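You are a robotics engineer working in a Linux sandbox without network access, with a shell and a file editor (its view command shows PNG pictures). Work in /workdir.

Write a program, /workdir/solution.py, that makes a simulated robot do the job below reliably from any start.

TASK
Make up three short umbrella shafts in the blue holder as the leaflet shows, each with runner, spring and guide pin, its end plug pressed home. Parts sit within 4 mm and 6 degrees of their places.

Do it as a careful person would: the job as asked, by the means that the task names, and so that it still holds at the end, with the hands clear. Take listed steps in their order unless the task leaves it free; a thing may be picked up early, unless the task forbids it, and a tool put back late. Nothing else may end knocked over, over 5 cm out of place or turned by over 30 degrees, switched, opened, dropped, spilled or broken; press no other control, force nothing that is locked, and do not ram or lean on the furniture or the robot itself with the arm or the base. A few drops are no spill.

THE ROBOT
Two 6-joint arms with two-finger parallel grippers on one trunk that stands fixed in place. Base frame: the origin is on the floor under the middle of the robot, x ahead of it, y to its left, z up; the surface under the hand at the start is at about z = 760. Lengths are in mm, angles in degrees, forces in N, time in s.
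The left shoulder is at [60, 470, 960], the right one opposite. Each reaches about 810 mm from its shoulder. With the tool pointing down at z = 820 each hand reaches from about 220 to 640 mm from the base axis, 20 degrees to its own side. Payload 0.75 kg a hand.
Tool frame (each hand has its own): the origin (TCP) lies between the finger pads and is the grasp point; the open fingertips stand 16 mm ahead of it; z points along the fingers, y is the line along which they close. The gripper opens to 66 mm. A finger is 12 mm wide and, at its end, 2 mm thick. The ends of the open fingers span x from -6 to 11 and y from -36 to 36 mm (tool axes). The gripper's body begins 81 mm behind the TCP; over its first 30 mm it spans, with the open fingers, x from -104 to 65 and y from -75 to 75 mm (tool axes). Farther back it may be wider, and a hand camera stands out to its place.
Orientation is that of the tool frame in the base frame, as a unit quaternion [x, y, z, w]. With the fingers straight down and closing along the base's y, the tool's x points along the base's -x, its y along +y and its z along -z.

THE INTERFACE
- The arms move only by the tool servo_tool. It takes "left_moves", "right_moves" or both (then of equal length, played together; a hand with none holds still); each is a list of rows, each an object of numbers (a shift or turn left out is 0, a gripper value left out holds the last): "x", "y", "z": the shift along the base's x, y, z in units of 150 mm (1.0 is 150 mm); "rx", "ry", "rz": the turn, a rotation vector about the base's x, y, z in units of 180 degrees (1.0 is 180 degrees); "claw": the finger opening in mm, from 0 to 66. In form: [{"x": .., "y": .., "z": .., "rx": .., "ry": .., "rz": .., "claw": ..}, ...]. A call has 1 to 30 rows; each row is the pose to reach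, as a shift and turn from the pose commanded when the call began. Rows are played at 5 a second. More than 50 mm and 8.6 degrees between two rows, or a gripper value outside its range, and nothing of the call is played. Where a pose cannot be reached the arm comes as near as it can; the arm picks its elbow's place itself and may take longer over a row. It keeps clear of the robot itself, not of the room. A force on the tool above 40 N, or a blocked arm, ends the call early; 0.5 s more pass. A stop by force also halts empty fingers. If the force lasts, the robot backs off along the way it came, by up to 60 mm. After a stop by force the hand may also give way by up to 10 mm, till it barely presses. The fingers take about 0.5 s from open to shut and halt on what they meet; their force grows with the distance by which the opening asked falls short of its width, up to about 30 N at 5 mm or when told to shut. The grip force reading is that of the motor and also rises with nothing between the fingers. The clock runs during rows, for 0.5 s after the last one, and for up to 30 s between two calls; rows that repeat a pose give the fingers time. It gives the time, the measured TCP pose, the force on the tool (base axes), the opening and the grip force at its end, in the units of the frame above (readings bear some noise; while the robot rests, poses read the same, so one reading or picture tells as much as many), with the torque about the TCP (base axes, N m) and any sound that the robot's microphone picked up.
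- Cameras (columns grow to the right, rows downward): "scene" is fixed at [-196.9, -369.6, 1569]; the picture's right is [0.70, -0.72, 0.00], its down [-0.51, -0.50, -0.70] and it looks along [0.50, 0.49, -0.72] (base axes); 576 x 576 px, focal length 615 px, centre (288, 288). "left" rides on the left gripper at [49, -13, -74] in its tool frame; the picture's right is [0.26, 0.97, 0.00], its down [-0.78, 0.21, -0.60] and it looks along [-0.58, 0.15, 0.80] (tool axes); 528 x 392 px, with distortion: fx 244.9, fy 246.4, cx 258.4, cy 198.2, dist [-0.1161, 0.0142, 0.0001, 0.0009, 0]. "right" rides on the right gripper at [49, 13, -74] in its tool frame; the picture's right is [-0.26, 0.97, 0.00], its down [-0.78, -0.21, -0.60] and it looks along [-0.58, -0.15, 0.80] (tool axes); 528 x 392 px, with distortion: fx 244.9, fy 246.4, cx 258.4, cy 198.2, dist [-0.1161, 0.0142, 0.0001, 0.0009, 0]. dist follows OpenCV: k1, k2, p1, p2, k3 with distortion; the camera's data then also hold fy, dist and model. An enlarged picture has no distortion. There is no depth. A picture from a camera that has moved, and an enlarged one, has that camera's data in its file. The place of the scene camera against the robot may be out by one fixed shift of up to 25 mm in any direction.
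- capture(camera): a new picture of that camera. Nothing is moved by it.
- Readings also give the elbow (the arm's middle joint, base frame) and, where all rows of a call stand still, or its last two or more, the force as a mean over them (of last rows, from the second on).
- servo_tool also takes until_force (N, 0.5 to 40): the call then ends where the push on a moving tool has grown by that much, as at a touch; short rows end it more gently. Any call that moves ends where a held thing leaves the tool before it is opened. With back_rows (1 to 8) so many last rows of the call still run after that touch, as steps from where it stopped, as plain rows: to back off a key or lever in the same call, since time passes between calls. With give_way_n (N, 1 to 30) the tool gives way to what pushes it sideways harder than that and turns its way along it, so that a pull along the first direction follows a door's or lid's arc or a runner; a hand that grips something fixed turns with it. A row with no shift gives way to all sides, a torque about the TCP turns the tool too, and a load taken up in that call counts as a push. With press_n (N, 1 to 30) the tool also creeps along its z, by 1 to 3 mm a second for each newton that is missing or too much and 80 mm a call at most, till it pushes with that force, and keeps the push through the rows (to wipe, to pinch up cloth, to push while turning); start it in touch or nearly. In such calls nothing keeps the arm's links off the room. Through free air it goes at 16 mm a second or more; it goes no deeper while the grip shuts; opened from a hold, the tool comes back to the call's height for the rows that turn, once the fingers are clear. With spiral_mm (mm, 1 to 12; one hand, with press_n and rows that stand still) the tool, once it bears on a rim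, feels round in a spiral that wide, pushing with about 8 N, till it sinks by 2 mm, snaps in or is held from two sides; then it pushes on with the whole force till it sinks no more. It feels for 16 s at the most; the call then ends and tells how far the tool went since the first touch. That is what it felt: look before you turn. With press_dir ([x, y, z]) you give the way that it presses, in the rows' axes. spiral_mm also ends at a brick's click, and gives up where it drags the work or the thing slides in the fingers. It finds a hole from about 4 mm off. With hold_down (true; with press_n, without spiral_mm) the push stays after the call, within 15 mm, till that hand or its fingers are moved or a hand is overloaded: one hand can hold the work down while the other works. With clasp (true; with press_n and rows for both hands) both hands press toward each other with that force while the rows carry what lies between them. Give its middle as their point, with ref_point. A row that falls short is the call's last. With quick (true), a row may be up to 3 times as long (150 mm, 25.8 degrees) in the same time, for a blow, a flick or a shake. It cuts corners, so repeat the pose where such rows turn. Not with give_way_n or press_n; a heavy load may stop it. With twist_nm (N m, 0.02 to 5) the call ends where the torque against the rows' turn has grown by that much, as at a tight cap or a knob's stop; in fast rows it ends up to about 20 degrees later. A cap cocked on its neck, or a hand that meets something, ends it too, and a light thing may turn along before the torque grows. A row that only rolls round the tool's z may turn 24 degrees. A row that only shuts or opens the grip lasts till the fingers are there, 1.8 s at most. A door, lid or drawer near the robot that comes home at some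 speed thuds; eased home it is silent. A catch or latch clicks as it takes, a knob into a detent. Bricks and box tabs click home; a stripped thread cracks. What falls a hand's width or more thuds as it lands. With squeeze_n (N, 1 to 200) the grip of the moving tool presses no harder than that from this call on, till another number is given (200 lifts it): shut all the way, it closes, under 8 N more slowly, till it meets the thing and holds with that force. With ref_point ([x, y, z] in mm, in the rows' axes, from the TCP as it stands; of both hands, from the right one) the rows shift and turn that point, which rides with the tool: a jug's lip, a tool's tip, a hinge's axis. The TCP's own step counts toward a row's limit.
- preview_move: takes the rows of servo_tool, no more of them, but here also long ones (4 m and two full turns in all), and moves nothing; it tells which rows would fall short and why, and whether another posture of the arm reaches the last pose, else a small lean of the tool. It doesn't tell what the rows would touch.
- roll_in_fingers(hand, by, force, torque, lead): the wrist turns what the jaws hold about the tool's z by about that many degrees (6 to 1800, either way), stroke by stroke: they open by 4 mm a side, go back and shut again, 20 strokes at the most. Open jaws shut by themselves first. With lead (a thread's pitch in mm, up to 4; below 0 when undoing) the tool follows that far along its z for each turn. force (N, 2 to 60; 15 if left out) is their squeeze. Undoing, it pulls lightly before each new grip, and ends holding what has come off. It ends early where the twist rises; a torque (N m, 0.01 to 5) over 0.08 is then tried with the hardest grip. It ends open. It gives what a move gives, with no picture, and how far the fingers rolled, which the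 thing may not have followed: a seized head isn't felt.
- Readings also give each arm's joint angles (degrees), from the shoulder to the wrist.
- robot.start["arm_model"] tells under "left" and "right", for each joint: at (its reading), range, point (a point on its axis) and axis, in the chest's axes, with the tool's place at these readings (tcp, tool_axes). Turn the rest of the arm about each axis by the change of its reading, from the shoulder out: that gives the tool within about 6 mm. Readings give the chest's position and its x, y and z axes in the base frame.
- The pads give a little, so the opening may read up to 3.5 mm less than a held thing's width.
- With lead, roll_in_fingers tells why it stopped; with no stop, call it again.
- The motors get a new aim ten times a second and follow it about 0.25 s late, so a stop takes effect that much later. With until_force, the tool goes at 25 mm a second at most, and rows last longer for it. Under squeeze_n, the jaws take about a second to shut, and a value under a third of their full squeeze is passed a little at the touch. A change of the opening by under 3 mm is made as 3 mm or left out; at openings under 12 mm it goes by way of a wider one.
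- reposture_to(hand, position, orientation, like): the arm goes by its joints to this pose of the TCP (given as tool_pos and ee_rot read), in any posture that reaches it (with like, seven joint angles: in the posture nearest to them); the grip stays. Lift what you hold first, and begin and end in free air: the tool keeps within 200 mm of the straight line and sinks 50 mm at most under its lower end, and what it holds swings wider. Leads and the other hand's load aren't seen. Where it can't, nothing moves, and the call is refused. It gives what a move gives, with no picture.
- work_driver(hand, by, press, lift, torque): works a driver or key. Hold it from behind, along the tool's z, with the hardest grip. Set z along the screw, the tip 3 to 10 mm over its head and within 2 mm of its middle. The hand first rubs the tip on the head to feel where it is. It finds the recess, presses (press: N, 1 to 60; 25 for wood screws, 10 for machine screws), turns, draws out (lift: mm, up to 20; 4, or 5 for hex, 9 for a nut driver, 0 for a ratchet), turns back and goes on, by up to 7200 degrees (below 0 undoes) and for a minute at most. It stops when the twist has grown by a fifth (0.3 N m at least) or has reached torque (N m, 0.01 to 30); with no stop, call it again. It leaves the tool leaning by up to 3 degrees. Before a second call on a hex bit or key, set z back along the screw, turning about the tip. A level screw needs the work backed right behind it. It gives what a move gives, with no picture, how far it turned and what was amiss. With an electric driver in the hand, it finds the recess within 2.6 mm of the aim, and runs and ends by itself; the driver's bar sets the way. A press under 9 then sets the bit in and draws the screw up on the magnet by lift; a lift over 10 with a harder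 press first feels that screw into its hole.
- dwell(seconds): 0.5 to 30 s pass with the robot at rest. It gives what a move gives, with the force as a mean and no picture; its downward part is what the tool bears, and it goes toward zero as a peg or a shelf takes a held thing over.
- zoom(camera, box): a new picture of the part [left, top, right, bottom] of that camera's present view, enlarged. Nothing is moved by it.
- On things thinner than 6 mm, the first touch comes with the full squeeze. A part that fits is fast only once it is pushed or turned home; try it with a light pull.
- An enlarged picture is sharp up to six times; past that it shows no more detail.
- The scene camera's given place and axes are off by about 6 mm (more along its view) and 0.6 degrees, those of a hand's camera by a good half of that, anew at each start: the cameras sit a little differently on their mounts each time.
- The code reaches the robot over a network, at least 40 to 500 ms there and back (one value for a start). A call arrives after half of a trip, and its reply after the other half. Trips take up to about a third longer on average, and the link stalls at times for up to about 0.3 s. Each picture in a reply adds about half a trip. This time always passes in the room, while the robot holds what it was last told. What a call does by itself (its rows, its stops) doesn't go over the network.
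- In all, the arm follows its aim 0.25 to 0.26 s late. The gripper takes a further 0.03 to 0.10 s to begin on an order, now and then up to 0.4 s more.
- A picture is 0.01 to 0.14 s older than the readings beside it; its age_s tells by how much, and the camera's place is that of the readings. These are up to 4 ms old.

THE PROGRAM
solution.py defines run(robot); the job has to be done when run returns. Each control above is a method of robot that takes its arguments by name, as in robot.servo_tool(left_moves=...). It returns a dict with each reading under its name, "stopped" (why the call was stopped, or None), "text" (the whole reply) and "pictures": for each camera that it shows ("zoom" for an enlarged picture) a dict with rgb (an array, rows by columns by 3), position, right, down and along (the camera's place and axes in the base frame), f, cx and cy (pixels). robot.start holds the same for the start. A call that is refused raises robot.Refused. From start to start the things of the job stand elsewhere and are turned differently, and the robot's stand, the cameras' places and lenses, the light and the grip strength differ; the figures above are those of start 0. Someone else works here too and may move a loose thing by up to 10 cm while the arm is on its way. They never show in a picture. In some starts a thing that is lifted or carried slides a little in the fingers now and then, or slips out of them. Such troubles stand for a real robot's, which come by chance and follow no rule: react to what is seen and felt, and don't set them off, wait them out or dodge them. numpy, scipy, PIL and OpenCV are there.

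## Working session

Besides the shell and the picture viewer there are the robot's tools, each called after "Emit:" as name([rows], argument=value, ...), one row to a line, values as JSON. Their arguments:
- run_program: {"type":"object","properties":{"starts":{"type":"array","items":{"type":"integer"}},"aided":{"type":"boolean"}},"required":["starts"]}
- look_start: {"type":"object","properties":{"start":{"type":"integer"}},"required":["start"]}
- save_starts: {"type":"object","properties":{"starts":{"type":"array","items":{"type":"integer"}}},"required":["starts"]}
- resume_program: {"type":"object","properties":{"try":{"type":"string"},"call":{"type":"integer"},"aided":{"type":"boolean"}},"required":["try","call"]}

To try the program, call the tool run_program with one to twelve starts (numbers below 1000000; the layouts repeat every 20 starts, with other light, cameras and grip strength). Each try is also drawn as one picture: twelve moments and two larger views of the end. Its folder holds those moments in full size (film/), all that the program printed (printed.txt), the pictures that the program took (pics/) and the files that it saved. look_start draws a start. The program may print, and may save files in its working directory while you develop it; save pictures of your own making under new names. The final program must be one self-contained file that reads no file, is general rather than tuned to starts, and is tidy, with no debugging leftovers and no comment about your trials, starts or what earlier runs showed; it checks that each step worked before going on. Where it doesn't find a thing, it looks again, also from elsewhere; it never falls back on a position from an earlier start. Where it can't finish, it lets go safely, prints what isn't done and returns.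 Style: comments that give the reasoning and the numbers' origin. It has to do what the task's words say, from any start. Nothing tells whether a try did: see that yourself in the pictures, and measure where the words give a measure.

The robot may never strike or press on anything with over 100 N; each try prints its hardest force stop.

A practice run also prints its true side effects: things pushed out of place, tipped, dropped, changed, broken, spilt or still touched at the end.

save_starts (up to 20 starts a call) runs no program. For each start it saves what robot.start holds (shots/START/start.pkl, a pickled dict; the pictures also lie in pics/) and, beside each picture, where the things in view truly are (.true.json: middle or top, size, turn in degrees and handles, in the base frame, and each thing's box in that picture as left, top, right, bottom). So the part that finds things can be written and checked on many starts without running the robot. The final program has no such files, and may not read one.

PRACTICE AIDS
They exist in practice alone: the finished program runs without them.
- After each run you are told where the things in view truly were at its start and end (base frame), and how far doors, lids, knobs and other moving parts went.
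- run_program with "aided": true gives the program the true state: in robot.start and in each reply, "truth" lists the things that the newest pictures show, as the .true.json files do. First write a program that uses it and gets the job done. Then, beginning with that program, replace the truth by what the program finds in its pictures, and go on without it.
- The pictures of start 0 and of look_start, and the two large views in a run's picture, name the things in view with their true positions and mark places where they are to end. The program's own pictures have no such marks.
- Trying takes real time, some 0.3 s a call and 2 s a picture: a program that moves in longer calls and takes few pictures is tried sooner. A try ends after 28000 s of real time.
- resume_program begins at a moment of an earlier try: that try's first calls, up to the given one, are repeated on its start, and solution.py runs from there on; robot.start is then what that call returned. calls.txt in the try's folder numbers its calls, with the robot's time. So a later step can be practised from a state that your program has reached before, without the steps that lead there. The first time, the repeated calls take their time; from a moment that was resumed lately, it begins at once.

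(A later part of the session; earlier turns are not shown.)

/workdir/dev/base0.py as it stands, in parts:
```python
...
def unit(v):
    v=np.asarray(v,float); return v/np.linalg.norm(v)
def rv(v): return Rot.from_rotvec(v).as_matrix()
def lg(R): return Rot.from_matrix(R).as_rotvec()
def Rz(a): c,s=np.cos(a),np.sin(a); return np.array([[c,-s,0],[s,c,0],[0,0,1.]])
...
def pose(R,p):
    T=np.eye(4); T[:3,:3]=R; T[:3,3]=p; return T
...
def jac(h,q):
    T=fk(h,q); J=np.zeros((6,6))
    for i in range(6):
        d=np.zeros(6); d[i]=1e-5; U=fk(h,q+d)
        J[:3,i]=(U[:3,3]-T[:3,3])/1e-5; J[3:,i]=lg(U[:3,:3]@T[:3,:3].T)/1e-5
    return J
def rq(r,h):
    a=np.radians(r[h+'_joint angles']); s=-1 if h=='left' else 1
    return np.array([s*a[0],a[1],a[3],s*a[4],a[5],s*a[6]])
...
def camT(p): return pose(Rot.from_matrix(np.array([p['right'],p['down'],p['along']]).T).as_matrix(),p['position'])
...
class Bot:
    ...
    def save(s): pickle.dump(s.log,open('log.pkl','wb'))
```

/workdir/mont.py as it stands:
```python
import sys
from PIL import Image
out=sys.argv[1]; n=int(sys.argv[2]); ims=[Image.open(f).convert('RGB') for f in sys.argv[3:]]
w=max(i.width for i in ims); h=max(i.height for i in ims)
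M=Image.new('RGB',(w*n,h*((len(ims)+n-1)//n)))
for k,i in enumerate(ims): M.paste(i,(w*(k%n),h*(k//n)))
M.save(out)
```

```bash
cd /workdir/dev; cat > a1.py <<'E'
from base0 import *
import sys
from PIL import Image
np.set_printoptions(precision=2,suppress=True,linewidth=200)
L=pickle.load(open(sys.argv[1]+'/log.pkl','rb'));k=0
for e in L:
    if e['kind']=='move':
        h=e['h']; r=e['r']; q=rq(r,h)
        J=jac(h,q); tau=J[:3].T@r[h+'_force']/1000+J[3:].T@r[h+'_torque']
        f=lambda v,n=1:' '.join(f'{x:.{n}f}' for x in v)
        print(e['h'][0],e['tag'],f(np.degrees(q)),'|',f(np.degrees(e['q']-q)),'|',f(r[h+'_tool_pos']-e['cmd'][:3,3]),'|',f(tau), 'REACH' if 'reach' in r['text'] else '')
    if e['kind']=='pic':
        Image.fromarray(e['p']['rgb']).save(f'/tmp/p{k:02d}.png'); k+=1
E
python3 a1.py ../runs/004_start0
```

```text
l  -56.1 -19.1 112.7 -0.2 87.6 4.0 | -0.2 -0.9 1.6 0.2 -1.9 -0.3 | 1.0 -0.7 4.0 | -0.1 -0.2 -2.2 -0.2 -1.2 -0.0 
r  53.4 26.1 82.8 -0.3 31.9 0.4 | 0.1 0.1 0.5 0.3 -1.4 -0.4 | 0.2 -1.8 1.7 | 0.3 -1.8 -1.8 0.1 -0.7 0.0 
r zero 53.4 26.1 82.8 -0.3 31.9 0.4 | 0.1 0.1 0.5 0.3 -1.4 -0.4 | 0.2 -1.8 1.7 | -0.2 -1.2 -1.2 -0.0 -0.4 0.0 
r zero 53.4 26.1 82.8 -0.3 31.9 0.4 | 0.1 0.1 0.5 0.3 -1.4 -0.4 | 0.2 -1.8 1.7 | -0.4 -1.1 -0.9 -0.1 -0.3 -0.0 
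r zero 53.4 26.1 82.8 -0.3 31.9 0.4 | 0.1 0.1 0.5 0.3 -1.4 -0.4 | 0.2 -1.8 1.7 | 0.1 -1.8 -1.4 0.0 -0.4 0.0 
r zero 53.4 26.1 82.8 -0.3 31.9 0.4 | 0.1 0.1 0.5 0.3 -1.4 -0.4 | 0.2 -1.8 1.7 | -0.0 -1.4 -1.1 -0.0 -0.3 -0.0 
r zero 53.4 26.1 82.8 -0.3 31.9 0.4 | 0.1 0.1 0.5 0.3 -1.4 -0.4 | 0.2 -1.8 1.7 | -0.3 -1.5 -1.3 -0.1 -0.4 -0.0 
r zero 53.4 26.1 82.8 -0.3 31.9 0.4 | 0.1 0.1 0.5 0.3 -1.4 -0.4 | 0.2 -1.8 1.7 | 0.2 -1.7 -1.5 0.1 -0.5 0.0 
r zero5 53.4 26.1 82.8 -0.3 31.9 0.4 | 0.1 0.1 0.5 0.3 -1.4 -0.4 | 0.2 -1.8 1.7 | -0.0 -1.3 -1.3 0.0 -0.4 0.0 
r zero5 53.4 26.1 82.8 -0.3 31.9 0.4 | 0.1 0.1 0.5 0.3 -1.4 -0.4 | 0.2 -1.8 1.7 | -0.4 -0.8 -0.9 -0.1 -0.3 0.0 
r zero5 53.4 26.1 82.8 -0.3 31.9 0.4 | 0.1 0.1 0.5 0.3 -1.4 -0.4 | 0.2 -1.8 1.7 | -0.2 -1.3 -1.2 -0.0 -0.4 0.0 
r step2 53.4 26.1 82.9 -0.3 31.8 0.4 | 0.1 0.1 0.4 0.3 -1.3 -0.4 | 0.2 -1.8 2.0 | -0.0 -2.1 -1.8 0.0 -0.6 -0.0 
r step2 53.4 26.1 82.9 -0.3 31.8 0.4 | 0.1 0.1 0.5 0.3 -1.4 -0.4 | 0.2 -1.8 2.5 | -0.8 -1.3 -1.2 -0.1 -0.3 0.0 
r step2 53.4 26.1 83.0 -0.3 31.6 0.4 | 0.1 0.2 0.4 0.3 -1.3 -0.4 | 0.1 -1.8 2.1 | 0.6 -1.6 -1.4 0.2 -0.4 0.1 
r step2 53.4 26.2 83.0 -0.3 31.5 0.4 | 0.1 0.1 0.5 0.3 -1.3 -0.4 | 0.3 -1.7 2.1 | 0.1 -2.3 -1.6 0.0 -0.4 -0.0 
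r step2 53.4 26.2 83.0 -0.3 31.5 0.4 | 0.1 0.1 0.5 0.3 -1.4 -0.4 | 0.3 -1.7 2.6 | -0.1 -1.6 -1.5 -0.0 -0.5 0.0 
r step2 53.4 26.3 83.0 -0.3 31.4 0.4 | 0.1 0.1 0.6 0.3 -1.3 -0.4 | 0.4 -1.7 2.1 | 0.2 -1.3 -1.2 0.1 -0.4 0.0 
r step2 53.4 26.3 83.0 -0.3 31.3 0.4 | 0.1 0.1 0.6 0.3 -1.3 -0.4 | 0.4 -1.4 2.1 | 0.3 -1.3 -1.2 0.1 -0.4 0.0 
r step2 53.4 26.3 83.0 -0.3 31.3 0.4 | 0.1 0.1 0.7 0.3 -1.4 -0.4 | 0.4 -1.4 2.6 | -0.3 -1.9 -1.7 -0.0 -0.5 0.0 
r step2 53.4 26.4 83.0 -0.3 31.2 0.4 | 0.1 0.1 0.7 0.3 -1.4 -0.4 | 0.5 -1.3 2.6 | -0.4 -1.7 -1.5 -0.0 -0.5 0.0 
r step2 53.4 26.4 83.1 -0.3 31.1 0.2 | 0.1 0.1 0.6 0.3 -1.4 -0.2 | 0.6 -1.2 2.7 | 0.3 -1.7 -1.5 -0.0 -0.5 -0.1 
r step2 53.4 26.5 83.1 -0.3 31.1 0.1 | 0.1 0.0 0.7 0.3 -1.4 -0.1 | 0.7 -1.2 2.7 | -0.4 -1.5 -1.4 -0.1 -0.4 -0.0 
r step2 53.4 26.5 83.1 -0.3 31.0 0.1 | 0.1 0.1 0.7 0.3 -1.4 -0.1 | 0.7 -1.2 2.6 | 0.1 -1.7 -1.2 0.0 -0.3 0.0 
r step2 53.4 26.5 83.1 -0.3 31.0 0.1 | 0.1 0.0 0.7 0.3 -1.3 -0.1 | 0.7 -1.2 2.1 | -0.2 -1.7 -1.4 -0.1 -0.4 -0.0 
r step2 53.4 26.5 83.1 -0.3 31.0 0.1 | 0.1 0.0 0.6 0.3 -1.3 -0.1 | 0.7 -1.2 1.6 | 0.2 -1.0 -0.7 0.0 -0.3 0.0 
r step2 53.4 26.5 83.1 -0.3 31.0 0.1 | 0.1 -0.0 0.6 0.3 -1.2 -0.1 | 0.7 -1.2 1.1 | 0.1 -1.2 -0.8 0.0 -0.3 -0.0 
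r step2 53.4 26.5 83.1 -0.3 31.0 0.1 | 0.1 -0.1 0.6 0.3 -1.1 -0.1 | 0.7 -1.2 0.6 | -0.2 -0.8 -0.2 -0.0 -0.0 0.0 
r step2 53.4 26.5 83.1 -0.3 31.1 0.2 | 0.1 -0.1 0.5 0.3 -1.1 -0.2 | 0.6 -1.4 -0.1 | 0.1 -0.5 0.1 0.0 0.0 0.0 
r step2 53.4 26.5 83.1 -0.3 31.2 0.2 | 0.1 -0.1 0.5 0.3 -1.1 -0.2 | 0.5 -1.5 -0.8 | 0.3 -0.7 -0.6 -0.0 -0.3 -0.1 
r step2 53.4 26.5 83.1 -0.3 31.3 0.1 | 0.1 -0.2 0.4 0.3 -1.2 -0.1 | 0.3 -2.0 -1.5 | 0.2 -0.5 -0.5 0.1 -0.3 0.0 
r step2 53.4 26.5 83.1 -0.3 31.3 0.1 | 0.1 -0.2 0.4 0.3 -1.1 -0.1 | 0.3 -2.0 -2.0 | 0.1 -0.9 -0.6 0.0 -0.2 -0.0 
r step2 53.4 26.5 83.1 -0.3 31.4 0.1 | 0.1 -0.2 0.3 0.3 -1.1 -0.1 | 0.2 -2.2 -2.7 | -0.0 -0.0 -0.2 -0.0 -0.2 -0.0 
r step2 53.4 26.5 83.1 -0.3 31.4 0.1 | 0.1 -0.3 0.3 0.3 -1.0 -0.1 | 0.2 -2.2 -3.2 | 0.1 -0.2 -0.2 0.0 -0.2 0.0 
r step2 53.4 26.5 83.1 -0.3 31.5 0.1 | 0.1 -0.3 0.2 0.3 -1.0 -0.1 | 0.0 -2.4 -4.0 | 0.3 0.4 0.1 0.1 -0.1 0.0 
r step2 53.4 26.5 83.1 -0.3 31.6 0.2 | 0.1 -0.3 0.2 0.3 -1.1 -0.2 | -0.3 -2.3 -4.8 | 0.3 0.0 0.6 0.0 0.3 -0.0 
r step0 53.4 26.5 83.1 -0.3 31.7 0.2 | 0.2 -0.4 0.3 0.2 -1.2 -0.1 | 0.0 -2.5 -4.9 | -0.4 -0.5 -0.5 -0.1 -0.2 0.0 
r step0 53.4 26.5 83.1 -0.3 31.7 0.2 | 0.2 -0.4 0.4 0.2 -1.2 0.0 | 0.5 -2.5 -4.9 | -0.3 -0.4 -0.7 -0.0 -0.3 -0.0 
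r step0 53.6 26.5 83.1 -0.3 31.7 0.3 | 0.1 -0.5 0.5 0.1 -1.3 0.0 | 0.1 -1.8 -5.1 | -0.3 -0.7 -1.4 -0.0 -0.6 0.0 
r step0 53.6 26.5 83.1 -0.3 31.7 0.3 | 0.1 -0.5 0.5 0.0 -1.3 0.1 | 0.6 -1.8 -5.2 | 0.2 -0.8 -1.5 0.1 -0.7 -0.0 
r step0 53.7 26.5 83.1 -0.5 31.7 0.5 | 0.1 -0.6 0.6 0.2 -1.3 -0.0 | 0.1 -1.2 -5.1 | -0.3 -0.5 -1.5 0.0 -0.8 0.1 
r step0 53.7 26.5 83.1 -0.5 31.7 0.5 | 0.1 -0.6 0.7 0.1 -1.4 0.1 | 0.6 -1.2 -5.1 | 0.3 -1.0 -2.0 0.1 -1.0 -0.0 
r step0 53.7 26.5 83.3 -0.6 31.7 0.6 | 0.2 -0.7 0.6 0.1 -1.4 0.1 | 0.7 -1.7 -6.4 | -0.4 -0.0 -1.5 -0.0 -0.9 0.1 
r step0 53.7 26.5 83.3 -0.6 31.7 0.6 | 0.2 -0.8 0.7 0.1 -1.5 0.2 | 1.2 -1.7 -6.4 | 0.1 -0.3 -1.7 0.1 -1.0 0.1 
r step0 53.8 26.5 83.6 -0.7 31.6 0.7 | 0.2 -0.8 0.5 0.1 -1.4 0.2 | 0.5 -2.5 -8.2 | -0.4 -0.3 -2.0 0.0 -1.1 0.1 
r step0 53.9 26.5 83.6 -0.8 31.5 0.9 | 0.1 -0.9 0.6 0.1 -1.3 0.1 | 0.5 -1.9 -8.3 | 0.1 -0.3 -2.1 0.1 -1.2 0.0 
r step0 53.9 26.5 83.6 -0.8 31.5 0.9 | 0.2 -0.9 0.7 0.1 -1.4 0.2 | 1.0 -1.9 -8.3 | -0.5 -0.1 -1.8 -0.0 -1.0 0.1 
r step0 54.0 26.5 83.7 -0.9 31.4 1.1 | 0.1 -1.0 0.7 0.1 -1.3 0.0 | 1.1 -1.8 -8.8 | 0.4 -0.0 -1.6 0.1 -0.9 0.0 
r step0 54.1 26.5 83.7 -1.0 31.4 1.1 | -0.0 -0.9 0.6 0.3 -1.3 -0.0 | -0.1 -1.4 -8.7 | 0.0 0.0 -2.0 0.0 -1.2 0.0 
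r step0 54.1 26.5 83.7 -1.0 31.5 1.1 | -0.1 -0.9 0.5 0.3 -1.3 -0.1 | -0.6 -1.4 -8.7 | -0.7 -0.3 -1.6 -0.1 -0.9 0.0 
r step0 54.1 26.5 83.7 -1.0 31.5 1.0 | -0.1 -0.8 0.4 0.4 -1.3 -0.1 | -1.1 -1.3 -8.7 | -0.2 0.6 -1.0 -0.1 -0.7 -0.0 
r step0 54.1 26.5 83.7 -1.0 31.5 1.0 | -0.2 -0.8 0.3 0.5 -1.3 -0.2 | -1.6 -1.3 -8.7 | 0.5 -0.1 -1.5 -0.0 -0.9 -0.1 
r step0 54.1 26.5 83.7 -0.8 31.5 0.8 | -0.2 -0.7 0.2 0.3 -1.2 -0.1 | -2.4 -1.1 -8.7 | 0.1 0.2 -0.4 -0.0 -0.3 -0.0 
r step0 54.1 26.5 83.7 -0.8 31.5 0.8 | -0.3 -0.6 0.1 0.4 -1.2 -0.2 | -2.9 -1.1 -8.7 | 0.1 0.4 -0.1 -0.0 -0.1 -0.0 
r step0 54.1 26.5 83.7 -0.8 31.5 0.8 | -0.3 -0.6 0.0 0.5 -1.1 -0.3 | -3.4 -1.1 -8.7 | 0.6 0.3 -0.3 0.0 -0.3 -0.0 
r step0 54.0 26.5 83.7 -0.6 31.5 0.6 | -0.3 -0.5 -0.1 0.3 -1.1 -0.2 | -3.2 -1.6 -8.6 | 0.2 0.9 1.2 -0.0 0.5 -0.0 
r step0 54.0 26.5 83.7 -0.6 31.5 0.6 | -0.3 -0.5 -0.1 0.4 -1.1 -0.3 | -3.7 -1.6 -8.6 | 0.0 0.6 0.7 -0.1 0.2 -0.1 
r step0 53.9 26.5 83.7 -0.5 31.5 0.5 | -0.3 -0.4 -0.2 0.4 -1.0 -0.3 | -3.6 -1.8 -8.7 | 0.4 0.8 0.9 -0.0 0.3 -0.1 
r step0 53.9 26.5 83.6 -0.5 31.6 0.4 | -0.3 -0.4 -0.2 0.4 -1.1 -0.3 | -4.0 -1.9 -8.5 | -0.0 1.3 2.5 -0.1 1.2 -0.1 
r step0 53.7 26.5 83.6 -0.3 31.6 0.2 | -0.2 -0.3 -0.3 0.3 -1.1 -0.2 | -4.0 -2.5 -8.5 | 0.1 0.8 2.0 -0.1 1.0 -0.1 
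r cal 37.6 10.2 115.8 34.2 24.7 -55.1 | -0.1 -0.6 0.4 1.7 -1.1 -1.7 | -3.0 -0.3 -5.5 | -0.2 0.5 -2.2 0.2 -1.1 -0.0 
r cal 50.9 22.7 85.5 -3.8 49.1 -47.5 | 0.2 0.1 -0.3 -0.3 -0.9 0.6 | -2.0 -3.8 -1.3 | -0.6 0.6 2.8 -0.0 1.7 0.0 
r cal 46.5 22.8 86.5 7.8 46.5 -12.6 | -0.3 -1.5 0.6 0.7 -1.3 -0.1 | -2.4 -0.4 -12.5 | 0.2 0.4 -2.3 0.2 -1.7 0.0 
r cal 50.6 27.1 85.2 8.3 42.9 -61.1 | 0.1 0.0 0.1 0.0 -1.4 0.1 | -2.3 -3.4 -1.6 | -0.2 -0.2 1.2 -0.0 0.9 0.0 
r cal 55.2 18.2 96.8 2.7 36.0 -6.2 | 0.2 -1.3 0.7 -0.1 -1.6 0.6 | 0.2 -2.5 -10.0 | 0.4 0.1 -2.4 0.2 -1.4 0.0 
r cal 58.8 10.5 121.8 -45.7 9.7 3.4 | 0.3 -0.6 0.5 -8.6 -1.0 9.0 | 1.0 -2.6 -5.1 | -0.1 1.0 -1.6 -0.0 -0.5 0.1 
r cal 44.9 24.3 79.0 12.0 60.4 -33.2 | -0.2 0.0 -0.2 0.4 -1.0 -0.2 | -3.4 -2.3 -1.9 | 0.2 0.8 3.0 -0.3 1.8 -0.0 
r cal 55.4 31.1 79.1 -5.1 47.7 68.2 | 0.2 0.1 0.0 -0.3 -1.1 0.5 | -1.0 -3.4 -0.6 | -0.2 0.1 1.7 0.0 1.1 0.0 
r cal 37.9 19.4 109.0 52.9 28.4 -81.6 | -0.0 -0.9 0.2 1.3 -0.8 -1.0 | -3.1 -0.2 -8.0 | -0.5 1.0 -1.7 0.1 -0.9 -0.1 
r cal 41.5 35.0 78.5 22.3 45.7 -41.3 | 0.2 0.3 -0.6 0.4 -0.7 -0.2 | -2.2 -4.8 -1.9 | 0.4 0.6 2.9 -0.2 1.7 0.0 
r cal 65.9 23.3 87.6 -22.2 49.3 43.6 | 0.1 -1.3 0.6 -0.8 -1.0 1.3 | -0.8 -1.1 -10.3 | 0.4 0.9 -2.3 -0.1 -1.9 0.0 
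r cal 53.1 39.3 63.3 5.9 63.2 -40.4 | -0.1 -0.2 0.1 0.3 -1.2 -0.0 | -2.2 -2.7 -2.6 | 0.1 1.3 3.2 -0.2 2.1 -0.1 
r cal 41.8 28.9 95.5 40.4 28.8 -64.9 | -0.0 -1.2 0.1 1.4 -0.8 -0.9 | -3.0 -2.8 -12.9 | -0.9 0.8 -2.2 0.1 -1.4 -0.0 
r cal 56.3 11.5 119.0 39.4 0.8 10.2 | 2.7 -3.3 3.7 7.3 -5.5 3.7 | 13.9 3.6 -14.4 | -0.4 1.4 -1.5 0.1 -0.5 0.1 REACH
r cal 51.4 36.6 57.8 0.2 80.2 -11.0 | 0.4 -5.3 7.9 0.7 -6.0 9.8 | 10.7 4.1 -7.8 | -0.4 1.3 3.2 -0.1 2.2 0.0 
r cal 63.5 29.3 88.0 -19.6 43.6 -23.2 | 0.6 -4.5 4.5 0.9 -3.9 9.5 | 12.4 1.1 -18.3 | 0.5 1.0 -1.5 -0.0 -1.3 0.0 
r cal 44.7 47.1 53.3 8.0 64.9 -35.1 | -0.1 -4.5 7.4 2.5 -5.5 7.7 | 9.3 1.2 -8.9 | 0.5 1.3 3.4 -0.1 2.6 -0.0 
r cal 46.5 15.1 103.2 14.3 34.9 -10.1 | 0.8 -4.6 5.4 2.0 -5.1 8.6 | 12.7 3.4 -14.5 | -0.4 0.3 -2.3 -0.0 -1.3 -0.1 
r cal 46.6 28.0 72.8 9.1 60.6 -31.8 | 0.1 -4.0 5.5 2.4 -4.5 8.0 | 10.8 2.0 -9.1 | 0.7 1.0 3.2 -0.0 2.1 0.0 
r cal 49.1 31.9 65.1 8.7 68.9 6.8 | 1.1 -4.8 6.9 0.1 -5.7 10.1 | 12.8 1.1 -8.6 | 0.0 1.1 3.1 -0.3 2.1 -0.1 
r cal 45.5 33.7 77.3 8.2 50.5 -33.1 | -0.1 -3.6 6.0 2.8 -4.7 7.0 | 10.5 4.7 -4.4 | -0.3 -1.2 -1.0 0.0 -0.3 0.0 
r cal 50.9 25.5 94.7 8.1 31.2 -66.0 | 0.1 -3.9 3.9 5.5 -2.3 4.6 | 12.4 1.6 -17.5 | -0.1 0.9 -2.4 0.0 -1.5 -0.0 
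r cal 57.1 34.8 62.3 1.0 73.7 -23.3 | 0.6 -4.6 6.6 1.4 -5.3 9.6 | 12.9 1.7 -8.6 | 0.2 0.5 2.4 0.1 1.8 -0.0 
r cal 54.9 47.1 42.3 0.2 89.0 -5.8 | 0.5 -6.4 10.3 0.6 -7.3 10.2 | 10.6 2.9 -8.5 | 0.1 1.5 3.4 -0.0 2.9 -0.0 
r cal 59.2 30.9 85.7 -20.6 38.9 29.9 | 1.3 -4.6 5.6 -4.1 -4.9 14.5 | 12.2 1.2 -19.3 | 0.5 0.2 -2.7 -0.1 -1.7 0.0 
r cal 54.9 48.9 52.2 1.0 72.1 -27.2 | 0.1 -5.1 8.2 1.8 -6.2 8.9 | 10.1 2.2 -9.1 | 0.3 1.1 3.2 0.0 2.5 -0.0 
r  55.3 -15.3 110.9 -1.0 87.4 -14.3 | 1.0 -4.7 3.4 1.0 -1.7 10.6 | 14.6 7.1 -3.8 | -0.3 -0.0 -2.0 -0.2 -1.4 0.0 
l cal -59.1 29.4 87.3 9.8 42.6 -27.9 | -0.3 0.3 -0.3 1.1 -1.5 -1.6 | -2.4 5.8 -0.6 | -0.1 0.2 2.5 -0.2 1.7 -0.0 
l cal -58.1 12.3 120.7 50.4 14.3 -29.2 | -0.0 -0.4 0.4 5.6 -0.9 -5.9 | -1.6 2.0 -5.1 | -0.5 0.7 -1.8 0.0 -0.7 -0.1 
l cal -52.6 37.0 64.5 3.6 69.8 -18.1 | 0.0 0.4 -0.6 0.1 -0.7 -0.5 | -3.5 2.9 -0.5 | -0.4 0.9 3.2 -0.1 2.2 0.0 
l cal -56.0 38.1 55.1 -0.3 87.1 23.2 | -0.3 -0.3 0.5 0.3 -1.4 -0.2 | -0.6 3.5 -0.2 | -0.3 1.5 3.5 -0.0 2.5 -0.0 
l cal -61.2 38.1 74.3 22.0 50.9 -54.9 | -0.3 -1.3 0.2 0.9 -0.9 -1.4 | -1.4 4.5 -14.1 | -0.3 0.6 -2.7 0.2 -2.1 -0.0 
l cal -53.4 28.4 66.5 -4.6 69.3 -23.5 | -0.1 -1.8 0.3 0.0 -1.1 -0.3 | -0.3 1.9 -16.9 | 0.2 2.4 1.1 0.2 -0.2 -0.0 
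l cal -48.0 21.8 111.0 2.9 1.8 -4.1 | 2.6 -2.7 19.4 22.9 -31.9 -11.5 | 53.9 -26.6 10.7 | -0.5 1.2 -1.8 0.1 -0.7 0.1 REACH
l cal -61.4 47.4 48.0 23.5 76.2 15.8 | 1.1 -16.6 31.9 -12.3 -22.9 9.8 | 55.9 -25.8 17.7 | 1.1 1.6 3.5 -0.1 2.8 0.0 
l cal -59.6 48.2 51.3 20.7 71.7 -50.4 | -3.7 -20.0 40.7 13.5 -33.6 -12.2 | 54.5 -26.4 2.6 | -0.5 0.3 -1.4 0.1 -1.5 0.0 
l cal -57.7 28.5 93.1 28.5 33.2 -20.5 | 1.2 -10.0 23.5 3.9 -27.8 2.9 | 54.2 -26.7 8.2 | -1.0 0.7 -2.2 -0.0 -1.4 -0.1 
l cal -59.3 50.9 30.0 14.9 95.6 -47.4 | -4.5 -27.1 53.6 5.1 -39.8 -5.4 | 57.3 -27.0 18.3 | 1.4 2.2 3.5 0.2 3.2 0.0 
l cal -59.3 58.4 16.5 15.6 102.5 -38.1 | 7.1 -15.9 41.0 -17.7 -32.9 77.8 | -5.7 -14.1 59.7 | 0.7 -0.1 0.9 0.2 1.6 -0.0 REACH
l cal -59.8 19.2 87.3 11.4 57.0 -72.9 | 7.2 -3.7 20.9 -24.9 -32.2 98.4 | -3.4 -12.4 52.0 | 0.4 -0.2 -3.0 0.3 -1.9 -0.0 
l cal -64.4 44.8 43.9 17.2 93.2 -84.0 | 3.7 -13.4 36.0 -5.2 -40.1 72.0 | -3.8 -11.2 60.5 | 1.4 1.5 3.3 0.0 2.7 0.0 
l cal -61.0 59.2 14.4 16.6 111.2 -75.9 | 11.5 -15.6 36.3 -17.3 -28.5 83.1 | -44.5 -33.8 40.5 | 0.6 -0.3 0.4 0.3 1.0 0.0 REACH
l cal -73.2 38.9 65.4 32.8 73.0 -89.2 | 12.4 -7.3 15.7 -17.3 -22.9 92.5 | -46.9 -33.0 28.0 | -1.5 -0.1 -3.1 0.2 -2.6 -0.0 
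l cal -75.9 21.5 94.7 38.2 50.9 -132.5 | 13.9 -5.6 18.8 -2.3 -36.1 84.8 | -45.4 -33.4 33.1 | -0.0 0.5 -2.1 0.5 -1.3 0.1 
l cal -75.3 10.6 127.3 102.6 29.8 -162.5 | 21.8 2.3 5.5 -266.6 -11.0 -0.3 | -47.5 -34.2 36.7 | -0.7 1.7 -0.3 0.2 -0.9 0.1 
l cal -69.7 15.0 126.8 175.5 33.7 -169.7 | 13.3 8.5 -19.9 -252.0 -1.4 69.7 | -13.9 10.9 47.3 | 0.3 -1.5 0.6 -0.1 0.1 0.0 REACH
l cal -69.7 15.1 126.8 175.5 33.9 -168.8 | 10.3 19.7 -47.3 -160.1 12.7 134.9 | -133.7 -12.7 70.9 | -0.2 -1.1 0.4 -0.0 0.1 -0.0 REACH
l cal -69.7 15.1 126.8 175.5 34.2 -168.7 | 10.3 19.7 -47.3 -160.0 12.4 134.8 | -133.6 -12.7 71.7 | -0.3 -1.5 -0.1 0.1 0.2 0.0 
l cal -75.9 15.2 128.9 163.1 40.7 -161.0 | 13.4 14.6 -41.5 -143.1 1.0 117.3 | -132.4 -16.8 67.3 | 0.0 1.7 -0.5 0.1 -0.5 0.0 
l cal -70.8 8.9 124.1 174.4 19.2 -169.4 | 13.5 28.5 -64.9 -171.5 55.4 154.4 | -137.0 -12.9 31.6 | -0.4 3.2 2.3 -0.0 -1.0 -0.0 REACH
l cal -70.9 8.7 124.1 174.6 18.6 -169.1 | 11.3 21.8 -47.4 -168.2 43.8 195.3 | -112.3 -33.0 57.5 | 0.0 3.0 2.3 0.0 -0.9 0.0 REACH
l cal -97.3 27.6 119.3 101.4 95.1 -159.6 | 31.7 -19.8 2.8 -38.0 -67.6 68.2 | -111.0 -34.6 72.5 | 1.1 -1.2 0.6 -0.5 0.8 -0.0 
l cal -88.7 26.2 138.8 141.8 86.1 -175.2 | 40.7 -8.5 -8.5 -138.6 -113.1 224.8 | -183.6 -57.0 70.5 | -0.4 -1.1 -1.2 0.4 0.2 -0.0 REACH
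l cal -89.7 26.3 137.8 139.8 83.4 -175.4 | 21.7 4.7 -53.8 -109.8 -35.6 110.0 | -142.5 57.4 46.7 | 0.3 0.3 1.2 -0.4 0.2 0.0 REACH
l cal -84.5 23.9 139.9 149.2 79.2 -175.4 | 28.7 10.4 -63.3 -130.4 -30.4 170.0 | -218.5 24.4 46.0 | -0.8 2.9 0.7 0.3 -1.3 -0.0 REACH
l  -171.1 -29.7 138.8 64.3 107.0 -134.7 | 114.8 9.7 -24.5 -64.3 -21.3 138.4 | -216.0 24.1 52.5 | 0.8 -0.4 1.1 -0.3 0.2 -0.0 
```

```bash
cd /workdir/dev; python3 ../mont.py /tmp/a.png 3 /tmp/p0[0-3].png /tmp/p0[5-8].png /tmp/p3[2-3].png /tmp/p64.png
```

```text
(no output)
```

View /tmp/a.png

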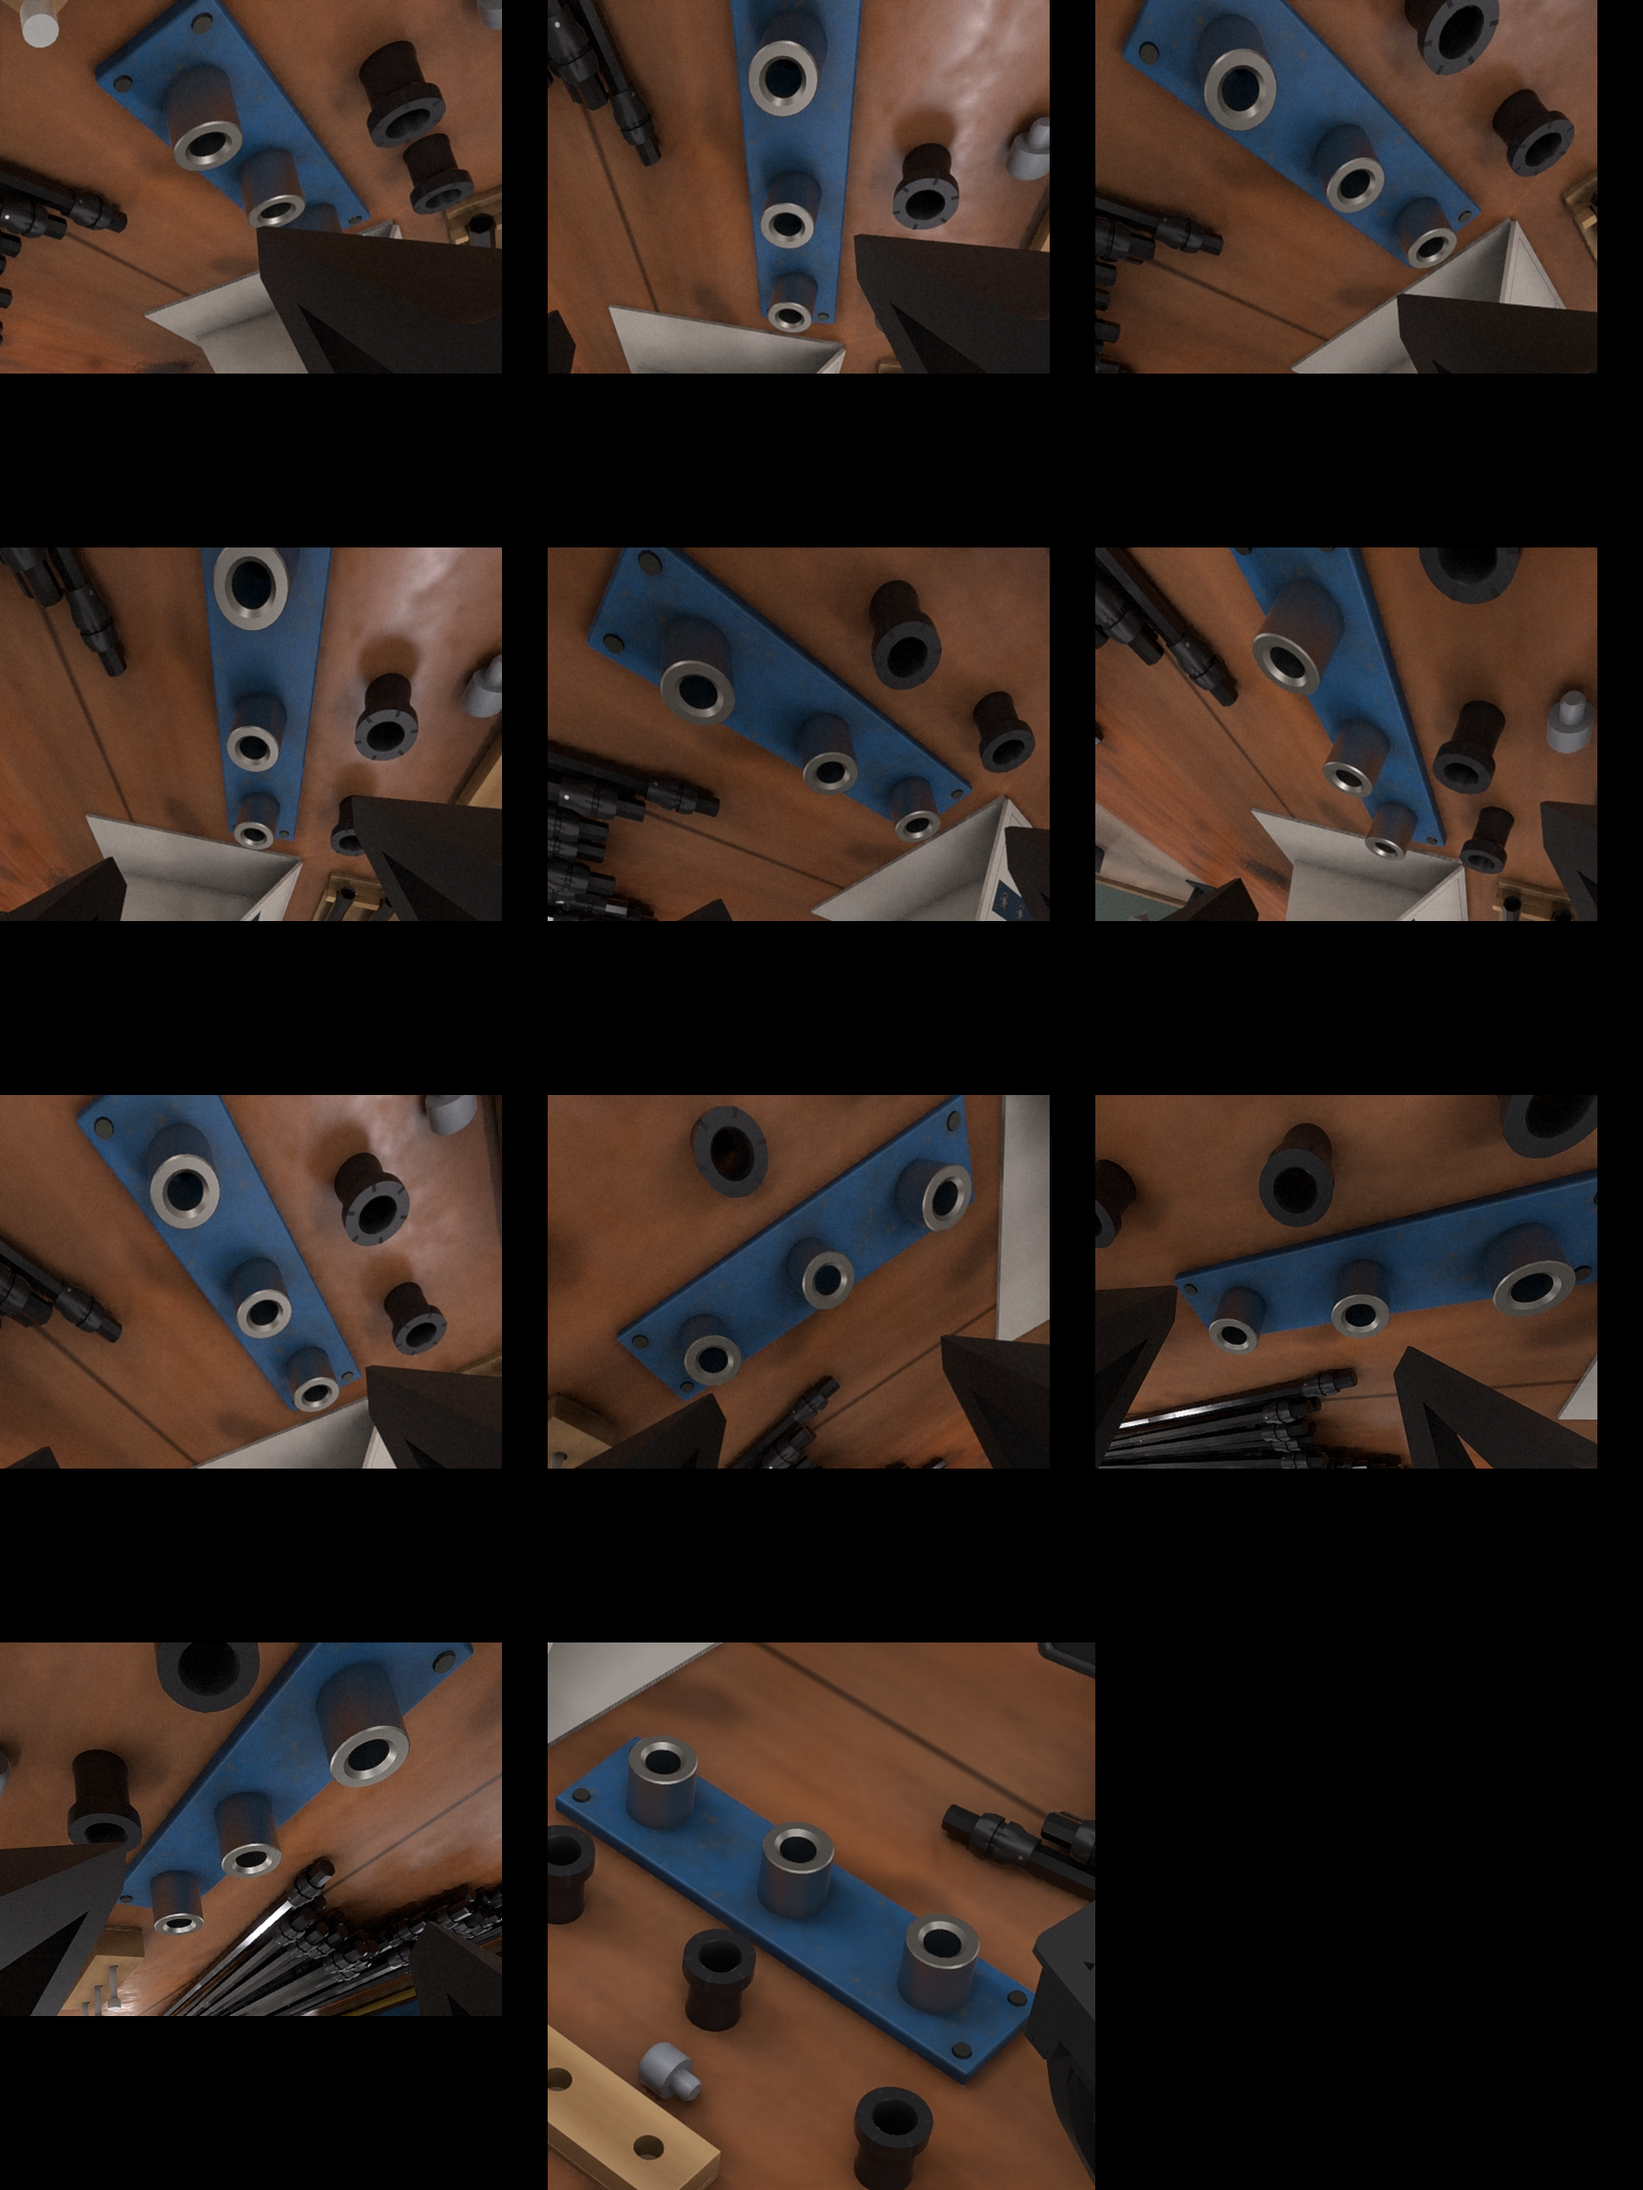

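```bash
cd /workdir/dev; cat > a2.py <<'E'
from base0 import *
np.set_printoptions(precision=2,suppress=True,linewidth=200)
L=pickle.load(open('../runs/004_start0/log.pkl','rb'))
p=L[-1]['p']; T=camT(p)
def back(u,v,z):
    u=(u-553)/.96; v=(v-1659)/.96
    d=T[:3,:3]@[(u-p['cx'])/p['f'],(v-p['cy'])/p['f'],1]; return T[:3,3]+d*(z-T[2,3])/d[2]
for u,v,z in [(669,1778,794),(805,1866,794),(951,1960,794),(587,1812,769),(971,2070,769),(1027,2018,769),(561,1816,768),(974,2096,768),(640,1754,768),(727,1974,792),(903,2137,792)]: print(back(u,v,z))
E
python3 a2.py
```

```text
[426.41 105.22 794.  ]
[426.64  33.58 794.  ]
[427.07 -38.3  794.  ]
[406.99 131.95 769.  ]
[407.1  -66.97 769.  ]
[443.61 -67.08 769.  ]
[398.34 138.83 768.  ]
[398.34 -75.02 768.  ]
[449.69 139.69 768.  ]
[362.4   20.13 792.  ]
[346.9  -76.63 792.  ]
```

```bash
cd /workdir/dev; cat > fit0.py <<'E'
from base0 import *
from scipy.optimize import least_squares
from PIL import Image
np.set_printoptions(precision=2,suppress=True,linewidth=200)
def proj(p,T,X):
    v=(X-T[:3,3])@T[:3,:3]; return v[:,:2]/v[:,2:]*p['f']+[p['cx']-.5,p['cy']-.5]
def circ(c,r,n):
    a=np.arange(n)*2*np.pi/n; return c+r*np.c_[np.cos(a),np.sin(a),0*a],np.c_[-np.sin(a),np.cos(a),0*a]
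def seg(a,b,n):
    a=np.array(a,float);b=np.array(b,float);s=(np.arange(n)[:,None]+.5)/n; return a+(b-a)*s,np.tile(unit(b-a),(n,1))
def blocked(X,C,c,r,z0,z1):
    d=C-X; o=X-c; a=(d[:,:2]**2).sum(1); b=(o[:,:2]*d[:,:2]).sum(1); cc=(o[:,:2]**2).sum(1)-r*r
    D=b*b-a*cc; s=np.sqrt(np.maximum(D,0)); t0=(-b-s)/a; t1=(-b+s)/a
    return (D>0)&(np.maximum(np.maximum(t0,(z0-X[:,2])/d[:,2]),1e-3)<np.minimum(t1,(z1-X[:,2])/d[:,2]))
D0=np.array([13,34,7.5,32,18,97,3.5,9,25,105,8,25,105.])
def holder(D,C):
    R,H,r,h,sx,sy,sr,sz,w,l,t,w0,l0=D; E=[]
    for y in (-70,0,70): E+=[circ([0,y,H],R,40),circ([0,y,h],r,24)]
    for x in (-sx,sx):
        for y in (-sy,sy): E.append(circ([x,y,sz],sr,12))
    for s in (-1,1):
        E.append(seg([s*w0,-100,0],[s*w0,100,0],50) if s*C[0]>25 else seg([s*w,-100,t],[s*w,100,t],50))
        E.append(seg([-22,s*l0,0],[22,s*l0,0],14) if s*C[1]>105 else seg([-22,s*l,t],[22,s*l,t],14))
    return np.vstack([e[0] for e in E]),np.vstack([e[1] for e in E])
def prep(p):
    im=cv2.GaussianBlur(np.sqrt(p['rgb'].astype(np.float32)+8)*16,(0,0),.8); return im
def search(im,u,n,rng):
    s=np.arange(-rng-1,rng+1.01,.5); t=np.c_[-n[:,1],n[:,0]]; P=0
    for k in (-1.5,0,1.5):
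        g=(u[:,None]+k*t[:,None]+s[None,:,None]*n[:,None]).astype(np.float32)
        P=P+cv2.remap(im,g[...,0],g[...,1],cv2.INTER_LINEAR,borderMode=cv2.BORDER_REPLICATE)/3
    G=np.linalg.norm(P[:,4:]-P[:,:-4],axis=2); s=s[2:-2]
    pk=(G[:,1:-1]>=G[:,2:])&(G[:,1:-1]>G[:,:-2])
    sc=np.where(pk,np.minimum(G[:,1:-1],60)*np.exp(-(s[1:-1]/rng)**2),0); i=sc.argmax(1)+1; a=np.arange(len(u))
    l,m,r=G[a,i-1],G[a,i],G[a,i+1]
    return s[i]+.25*(l-r)/np.minimum(l-2*m+r,-1e-6),sc.max(1)
def pert(T,x): return pose(rv(x[:3])@T[:3,:3],T[:3,3]+x[3:])
def measure(p,im,T,D,rng):
    X,t=holder(D,T[:3,3]); u=proj(p,T,X); d=proj(p,T,X+.1*t)-u; n=np.c_[-d[:,1],d[:,0]]/np.linalg.norm(d,axis=1)[:,None]
    ok=(u>4).all(1)&(u<np.array(im.shape[1::-1])-5).all(1)
    for y in (-70,0,70): ok&=~(blocked(X,T[:3,3],np.array([0,y,0]),14,0,35)&(np.hypot(X[:,0],X[:,1]-y)>14.5))
    o,g=search(im,u,n,rng); ok&=g>12
    return ok,u+o[:,None]*n,n
def coarse(p,im,T,D,R=70):
    X,t=holder(D,T[:3,3]); b=cv2.GaussianBlur(im,(0,0),2.5)
    gx=cv2.Sobel(b,cv2.CV_32F,1,0)/8;gy=cv2.Sobel(b,cv2.CV_32F,0,1)/8
    M=np.array([np.pad(np.minimum(np.linalg.norm(gx*np.cos(a)+gy*np.sin(a),axis=2),10)-.5*np.minimum(np.linalg.norm(gy*np.cos(a)-gx*np.sin(a),axis=2),10),2*R) for a in np.arange(8)*np.pi/8])
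    best=(-1,)
    for roll in np.radians([-4,-2,0,2,4]):
      for dz in (-12,0,12):
        U=T@pose(Rz(roll),[0,0,dz]); u=proj(p,U,X); d=proj(p,U,X+.1*t)-u
        k=np.round(np.arctan2(d[:,0],-d[:,1])*8/np.pi).astype(int)%8
        ok=(u>-R).all(1)&(u<np.array(im.shape[1::-1])+R-2).all(1); S=0
        for kk,(x,y) in zip(k[ok],np.round(u[ok]).astype(int)): S=S+M[kk,y+R:y+3*R+1,x+R:x+3*R+1]
        if np.max(S)>best[0]: best=(np.max(S),U,np.array(np.unravel_index(S.argmax(),S.shape))[::-1]-R)
    _,U,s=best; z=((0-U[:3,3])@U[:3,:3])[2]
    return U@pose(np.eye(3),[-s[0]*z/p['f'],-s[1]*z/p['f'],0])
def fitcam(p,im,T,D,rs=(12,10,8,6,4,3,2,2)):
    for rng in rs:
        ok,m,n=measure(p,im,T,D,rng); X,_=holder(D,T[:3,3])
        f=lambda x:((proj(p,pert(T,x),X[ok])-m[ok])*n[ok]).sum(1)
        r=least_squares(f,np.zeros(6),loss='cauchy',f_scale=rng/4,x_scale=[.01]*3+[1]*3); T=pert(T,r.x)
    return T,(np.abs(r.fun)<1).sum(),np.median(np.abs(r.fun))
def draw(p,T,D,name):
    im=cv2.resize(p['rgb'],None,fx=2,fy=2,interpolation=cv2.INTER_CUBIC)
    for u in proj(p,T,holder(D,T[:3,3])[0]): cv2.circle(im,tuple(np.round(u*2+.5).astype(int)),1,(0,255,0),-1)
    Image.fromarray(im).save(name)
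if __name__=='__main__':
    L=pickle.load(open('../runs/004_start0/log.pkl','rb'))
    Hp=pose(np.eye(3),[412,30,760]); D=D0.copy(); V=[]
    for e in L:
        if e['kind']=='pic' and e['tag']=='cal' and e['c']!='scene':
            p=e['p']; im=prep(p); T0=np.linalg.inv(Hp)@camT(p)
            try: T,n,md=fitcam(p,im,coarse(p,im,T0,D),D)
            except Exception as x: print(x); continue
            print(e['c'],n,round(md,2),T[:3,3]-T0[:3,3],np.degrees(lg(T[:3,:3]@T0[:3,:3].T)))
            if n>180: V.append([p,im,T,e])
    for it in range(3):
        Ms=[measure(p,im,T,D,2.5) for p,im,T,e in V]
        def f(x):
            return np.concatenate([((proj(v[0],pert(v[2],x[13+6*i:19+6*i]),holder(x[:13],v[2][:3,3])[0][ok])-m[ok])*n[ok]).sum(1) for i,(v,(ok,m,n)) in enumerate(zip(V,Ms))])
        import scipy.sparse as sp
        S=sp.hstack([np.ones((sum(m[0].sum() for m in Ms),13)),sp.block_diag([np.ones((m[0].sum(),6)) for m in Ms])])
        r=least_squares(f,np.r_[D,np.zeros(6*len(V))],loss='cauchy',f_scale=.5,x_scale='jac',jac_sparsity=S,max_nfev=30)
        D=r.x[:13]; print(D,np.median(np.abs(r.fun)))
        for i,v in enumerate(V): v[2]=pert(v[2],r.x[13+6*i:19+6*i])
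    for i in range(4): draw(V[i*5][0],V[i*5][2],D,f'/tmp/f{i}.png')
    pickle.dump([(e['c'],e['r'],camT(p),Hp@T) for p,im,T,e in V],open('/tmp/cal0.pkl','wb'))
E
time python3 fit0.py; python3 ../mont.py /tmp/a.png 2 /tmp/f[0-3].png
```

```text
right 153 0.41 [-7.31 -2.98 -5.35] [ 2.89 -2.26 -2.59]
right 213 0.28 [-8.62 -0.69 -4.37] [ 3.7  -0.8  -1.53]
right 178 0.53 [-7.14  6.03 10.  ] [ 1.06  0.2  -2.57]
right 204 0.31 [-7.42 -2.56 -3.77] [ 3.79 -0.96 -2.  ]
right 191 0.46 [-5.77 -2.94  3.27] [ 3.54  0.32 -1.63]
right 167 0.2 [-10.49  -1.29   0.28] [ 3.13  0.84 -1.03]
right 212 0.27 [-7.85  0.19 -3.54] [ 3.15 -0.98 -1.95]
right 170 0.37 [ 5.16  1.   14.75] [ 3.27  4.28 -1.51]
right 196 0.48 [-5.8  -4.03  0.64] [ 1.34 -1.29 -3.31]
right 180 0.27 [-6.43 -0.63 -0.65] [ 2.76 -0.68 -2.64]
right 199 0.4 [-9.97  0.08  5.7 ] [ 3.3   1.01 -0.82]
right 169 0.29 [-6.19  0.19  5.11] [ 2.19  0.23 -2.11]
right 188 0.32 [-6.29 -2.38 -1.21] [ 2.27 -1.64 -3.04]
right 199 0.33 [-2.71 -4.49  4.96] [ 2.6   0.07 -2.43]
right 191 0.33 [-3.17 -0.4   5.41] [ 2.85  0.83 -1.43]
right 184 0.33 [-8.51 -4.   -4.43] [ 4.65 -0.42 -0.58]
right 123 0.26 [-7.61 -0.46 -0.8 ] [ 3.1  -0.24 -2.11]
right 210 0.4 [-6.87 -0.7  -1.67] [ 3.21 -1.15 -2.06]
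right 200 0.32 [-8.15 -1.85 -5.14] [ 3.81 -0.88 -1.73]
right 225 0.36 [-2.47 -0.04  8.  ] [ 2.76  1.05 -1.76]
right 162 0.32 [-8.39  0.18 -2.67] [ 3.43 -1.27 -1.99]
right 194 0.46 [-5.39 -3.93 -2.62] [ 4.12 -0.49 -2.04]
right 148 0.51 [-9.99 -3.61  4.41] [ 3.34 -0.46 -1.12]
right 208 0.46 [-5.88 -0.96  5.99] [ 2.99  0.46 -1.16]
right 182 0.47 [-9.16 -0.29  3.97] [ 3.6   0.52 -1.01]
right 177 0.51 [-9.71  2.58  5.3 ] [ 1.71 -0.62 -1.95]
left 158 0.37 [4.36 8.41 0.67] [-2.55  3.12  2.01]
left 118 0.51 [-15.57  11.29   9.04] [0.52 0.62 5.12]
left 174 0.29 [-0.29  2.44  4.44] [-1.4   2.77  2.24]
left 177 0.28 [-4.01  5.37  4.08] [-1.06  2.35  1.76]
left 167 0.41 [4.22 7.51 2.28] [-2.48  2.99  2.26]
left 188 0.25 [0.21 1.61 9.36] [-1.05  3.28  1.85]
left 112 0.5 [ 3.93  5.24 -6.34] [-3.54  2.28  2.14]
left 123 0.29 [-3.46  6.09 -1.54] [-1.45  2.17  2.25]
left 134 0.58 [0.06 4.39 2.1 ] [-1.91  2.27  2.13]
left 114 0.39 [ 1.4   7.59 -3.84] [-2.34  2.    2.76]
left 204 0.33 [-0.81  3.13  4.37] [-1.35  2.52  1.44]
left 247 0.32 [1.2  1.65 4.55] [-1.03  2.88  1.26]
left 181 0.41 [21.99  7.62 14.52] [-2.02  7.8   2.22]
left 193 0.68 [ 5.18 -3.06  2.76] [-0.36  3.03  2.89]
left 209 0.5 [2.46 0.39 4.  ] [-0.9   2.49  1.41]
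left 213 0.35 [5.22 1.63 3.12] [-0.68  3.2   2.95]
left 210 0.38 [8.34 4.93 4.7 ] [-0.84  3.1   3.12]
left 143 0.62 [  1.82  12.1  -10.34] [-1.5  -1.35  2.09]
left 33 0.45 [  1.07  -2.08 -14.44] [1.25 3.2  3.41]
left 28 0.4 [ 38.17 -23.02 -31.15] [-0.84  3.38  4.79]
left 27 0.45 [ 48.08 -23.94 -95.3 ] [  9.62 -16.39  -5.48]
left 28 0.43 [ 49.75 -18.76 -93.34] [  5.46 -13.76  -4.7 ]
'int' object has no attribute 'argmax'
left 21 0.34 [129.84  26.65 -70.86] [ -3.43  -3.85 -24.23]
left 54 0.48 [ -41.08 -125.35    3.26] [ 2.61  4.52 20.29]
left 53 0.5 [ 22.01  -5.32 -57.2 ] [-0.14 -4.38  2.26]
[ 13.31  34.46   7.25  32.27  17.97  96.96   3.61   8.8   24.95 104.76   8.16  24.97 104.77] 0.3746629218993936
[ 13.47  34.66   7.16  32.69  17.96  96.91   3.76   8.51  24.99 104.61   8.15  24.98 104.59] 0.39632908314857107
[ 13.69  34.91   7.13  33.36  17.91  96.68   3.82   8.51  25.15 104.42   8.15  24.93 104.21] 0.39709651710580607
real	0m28.988s
user	0m27.210s
sys	0m1.898s
```

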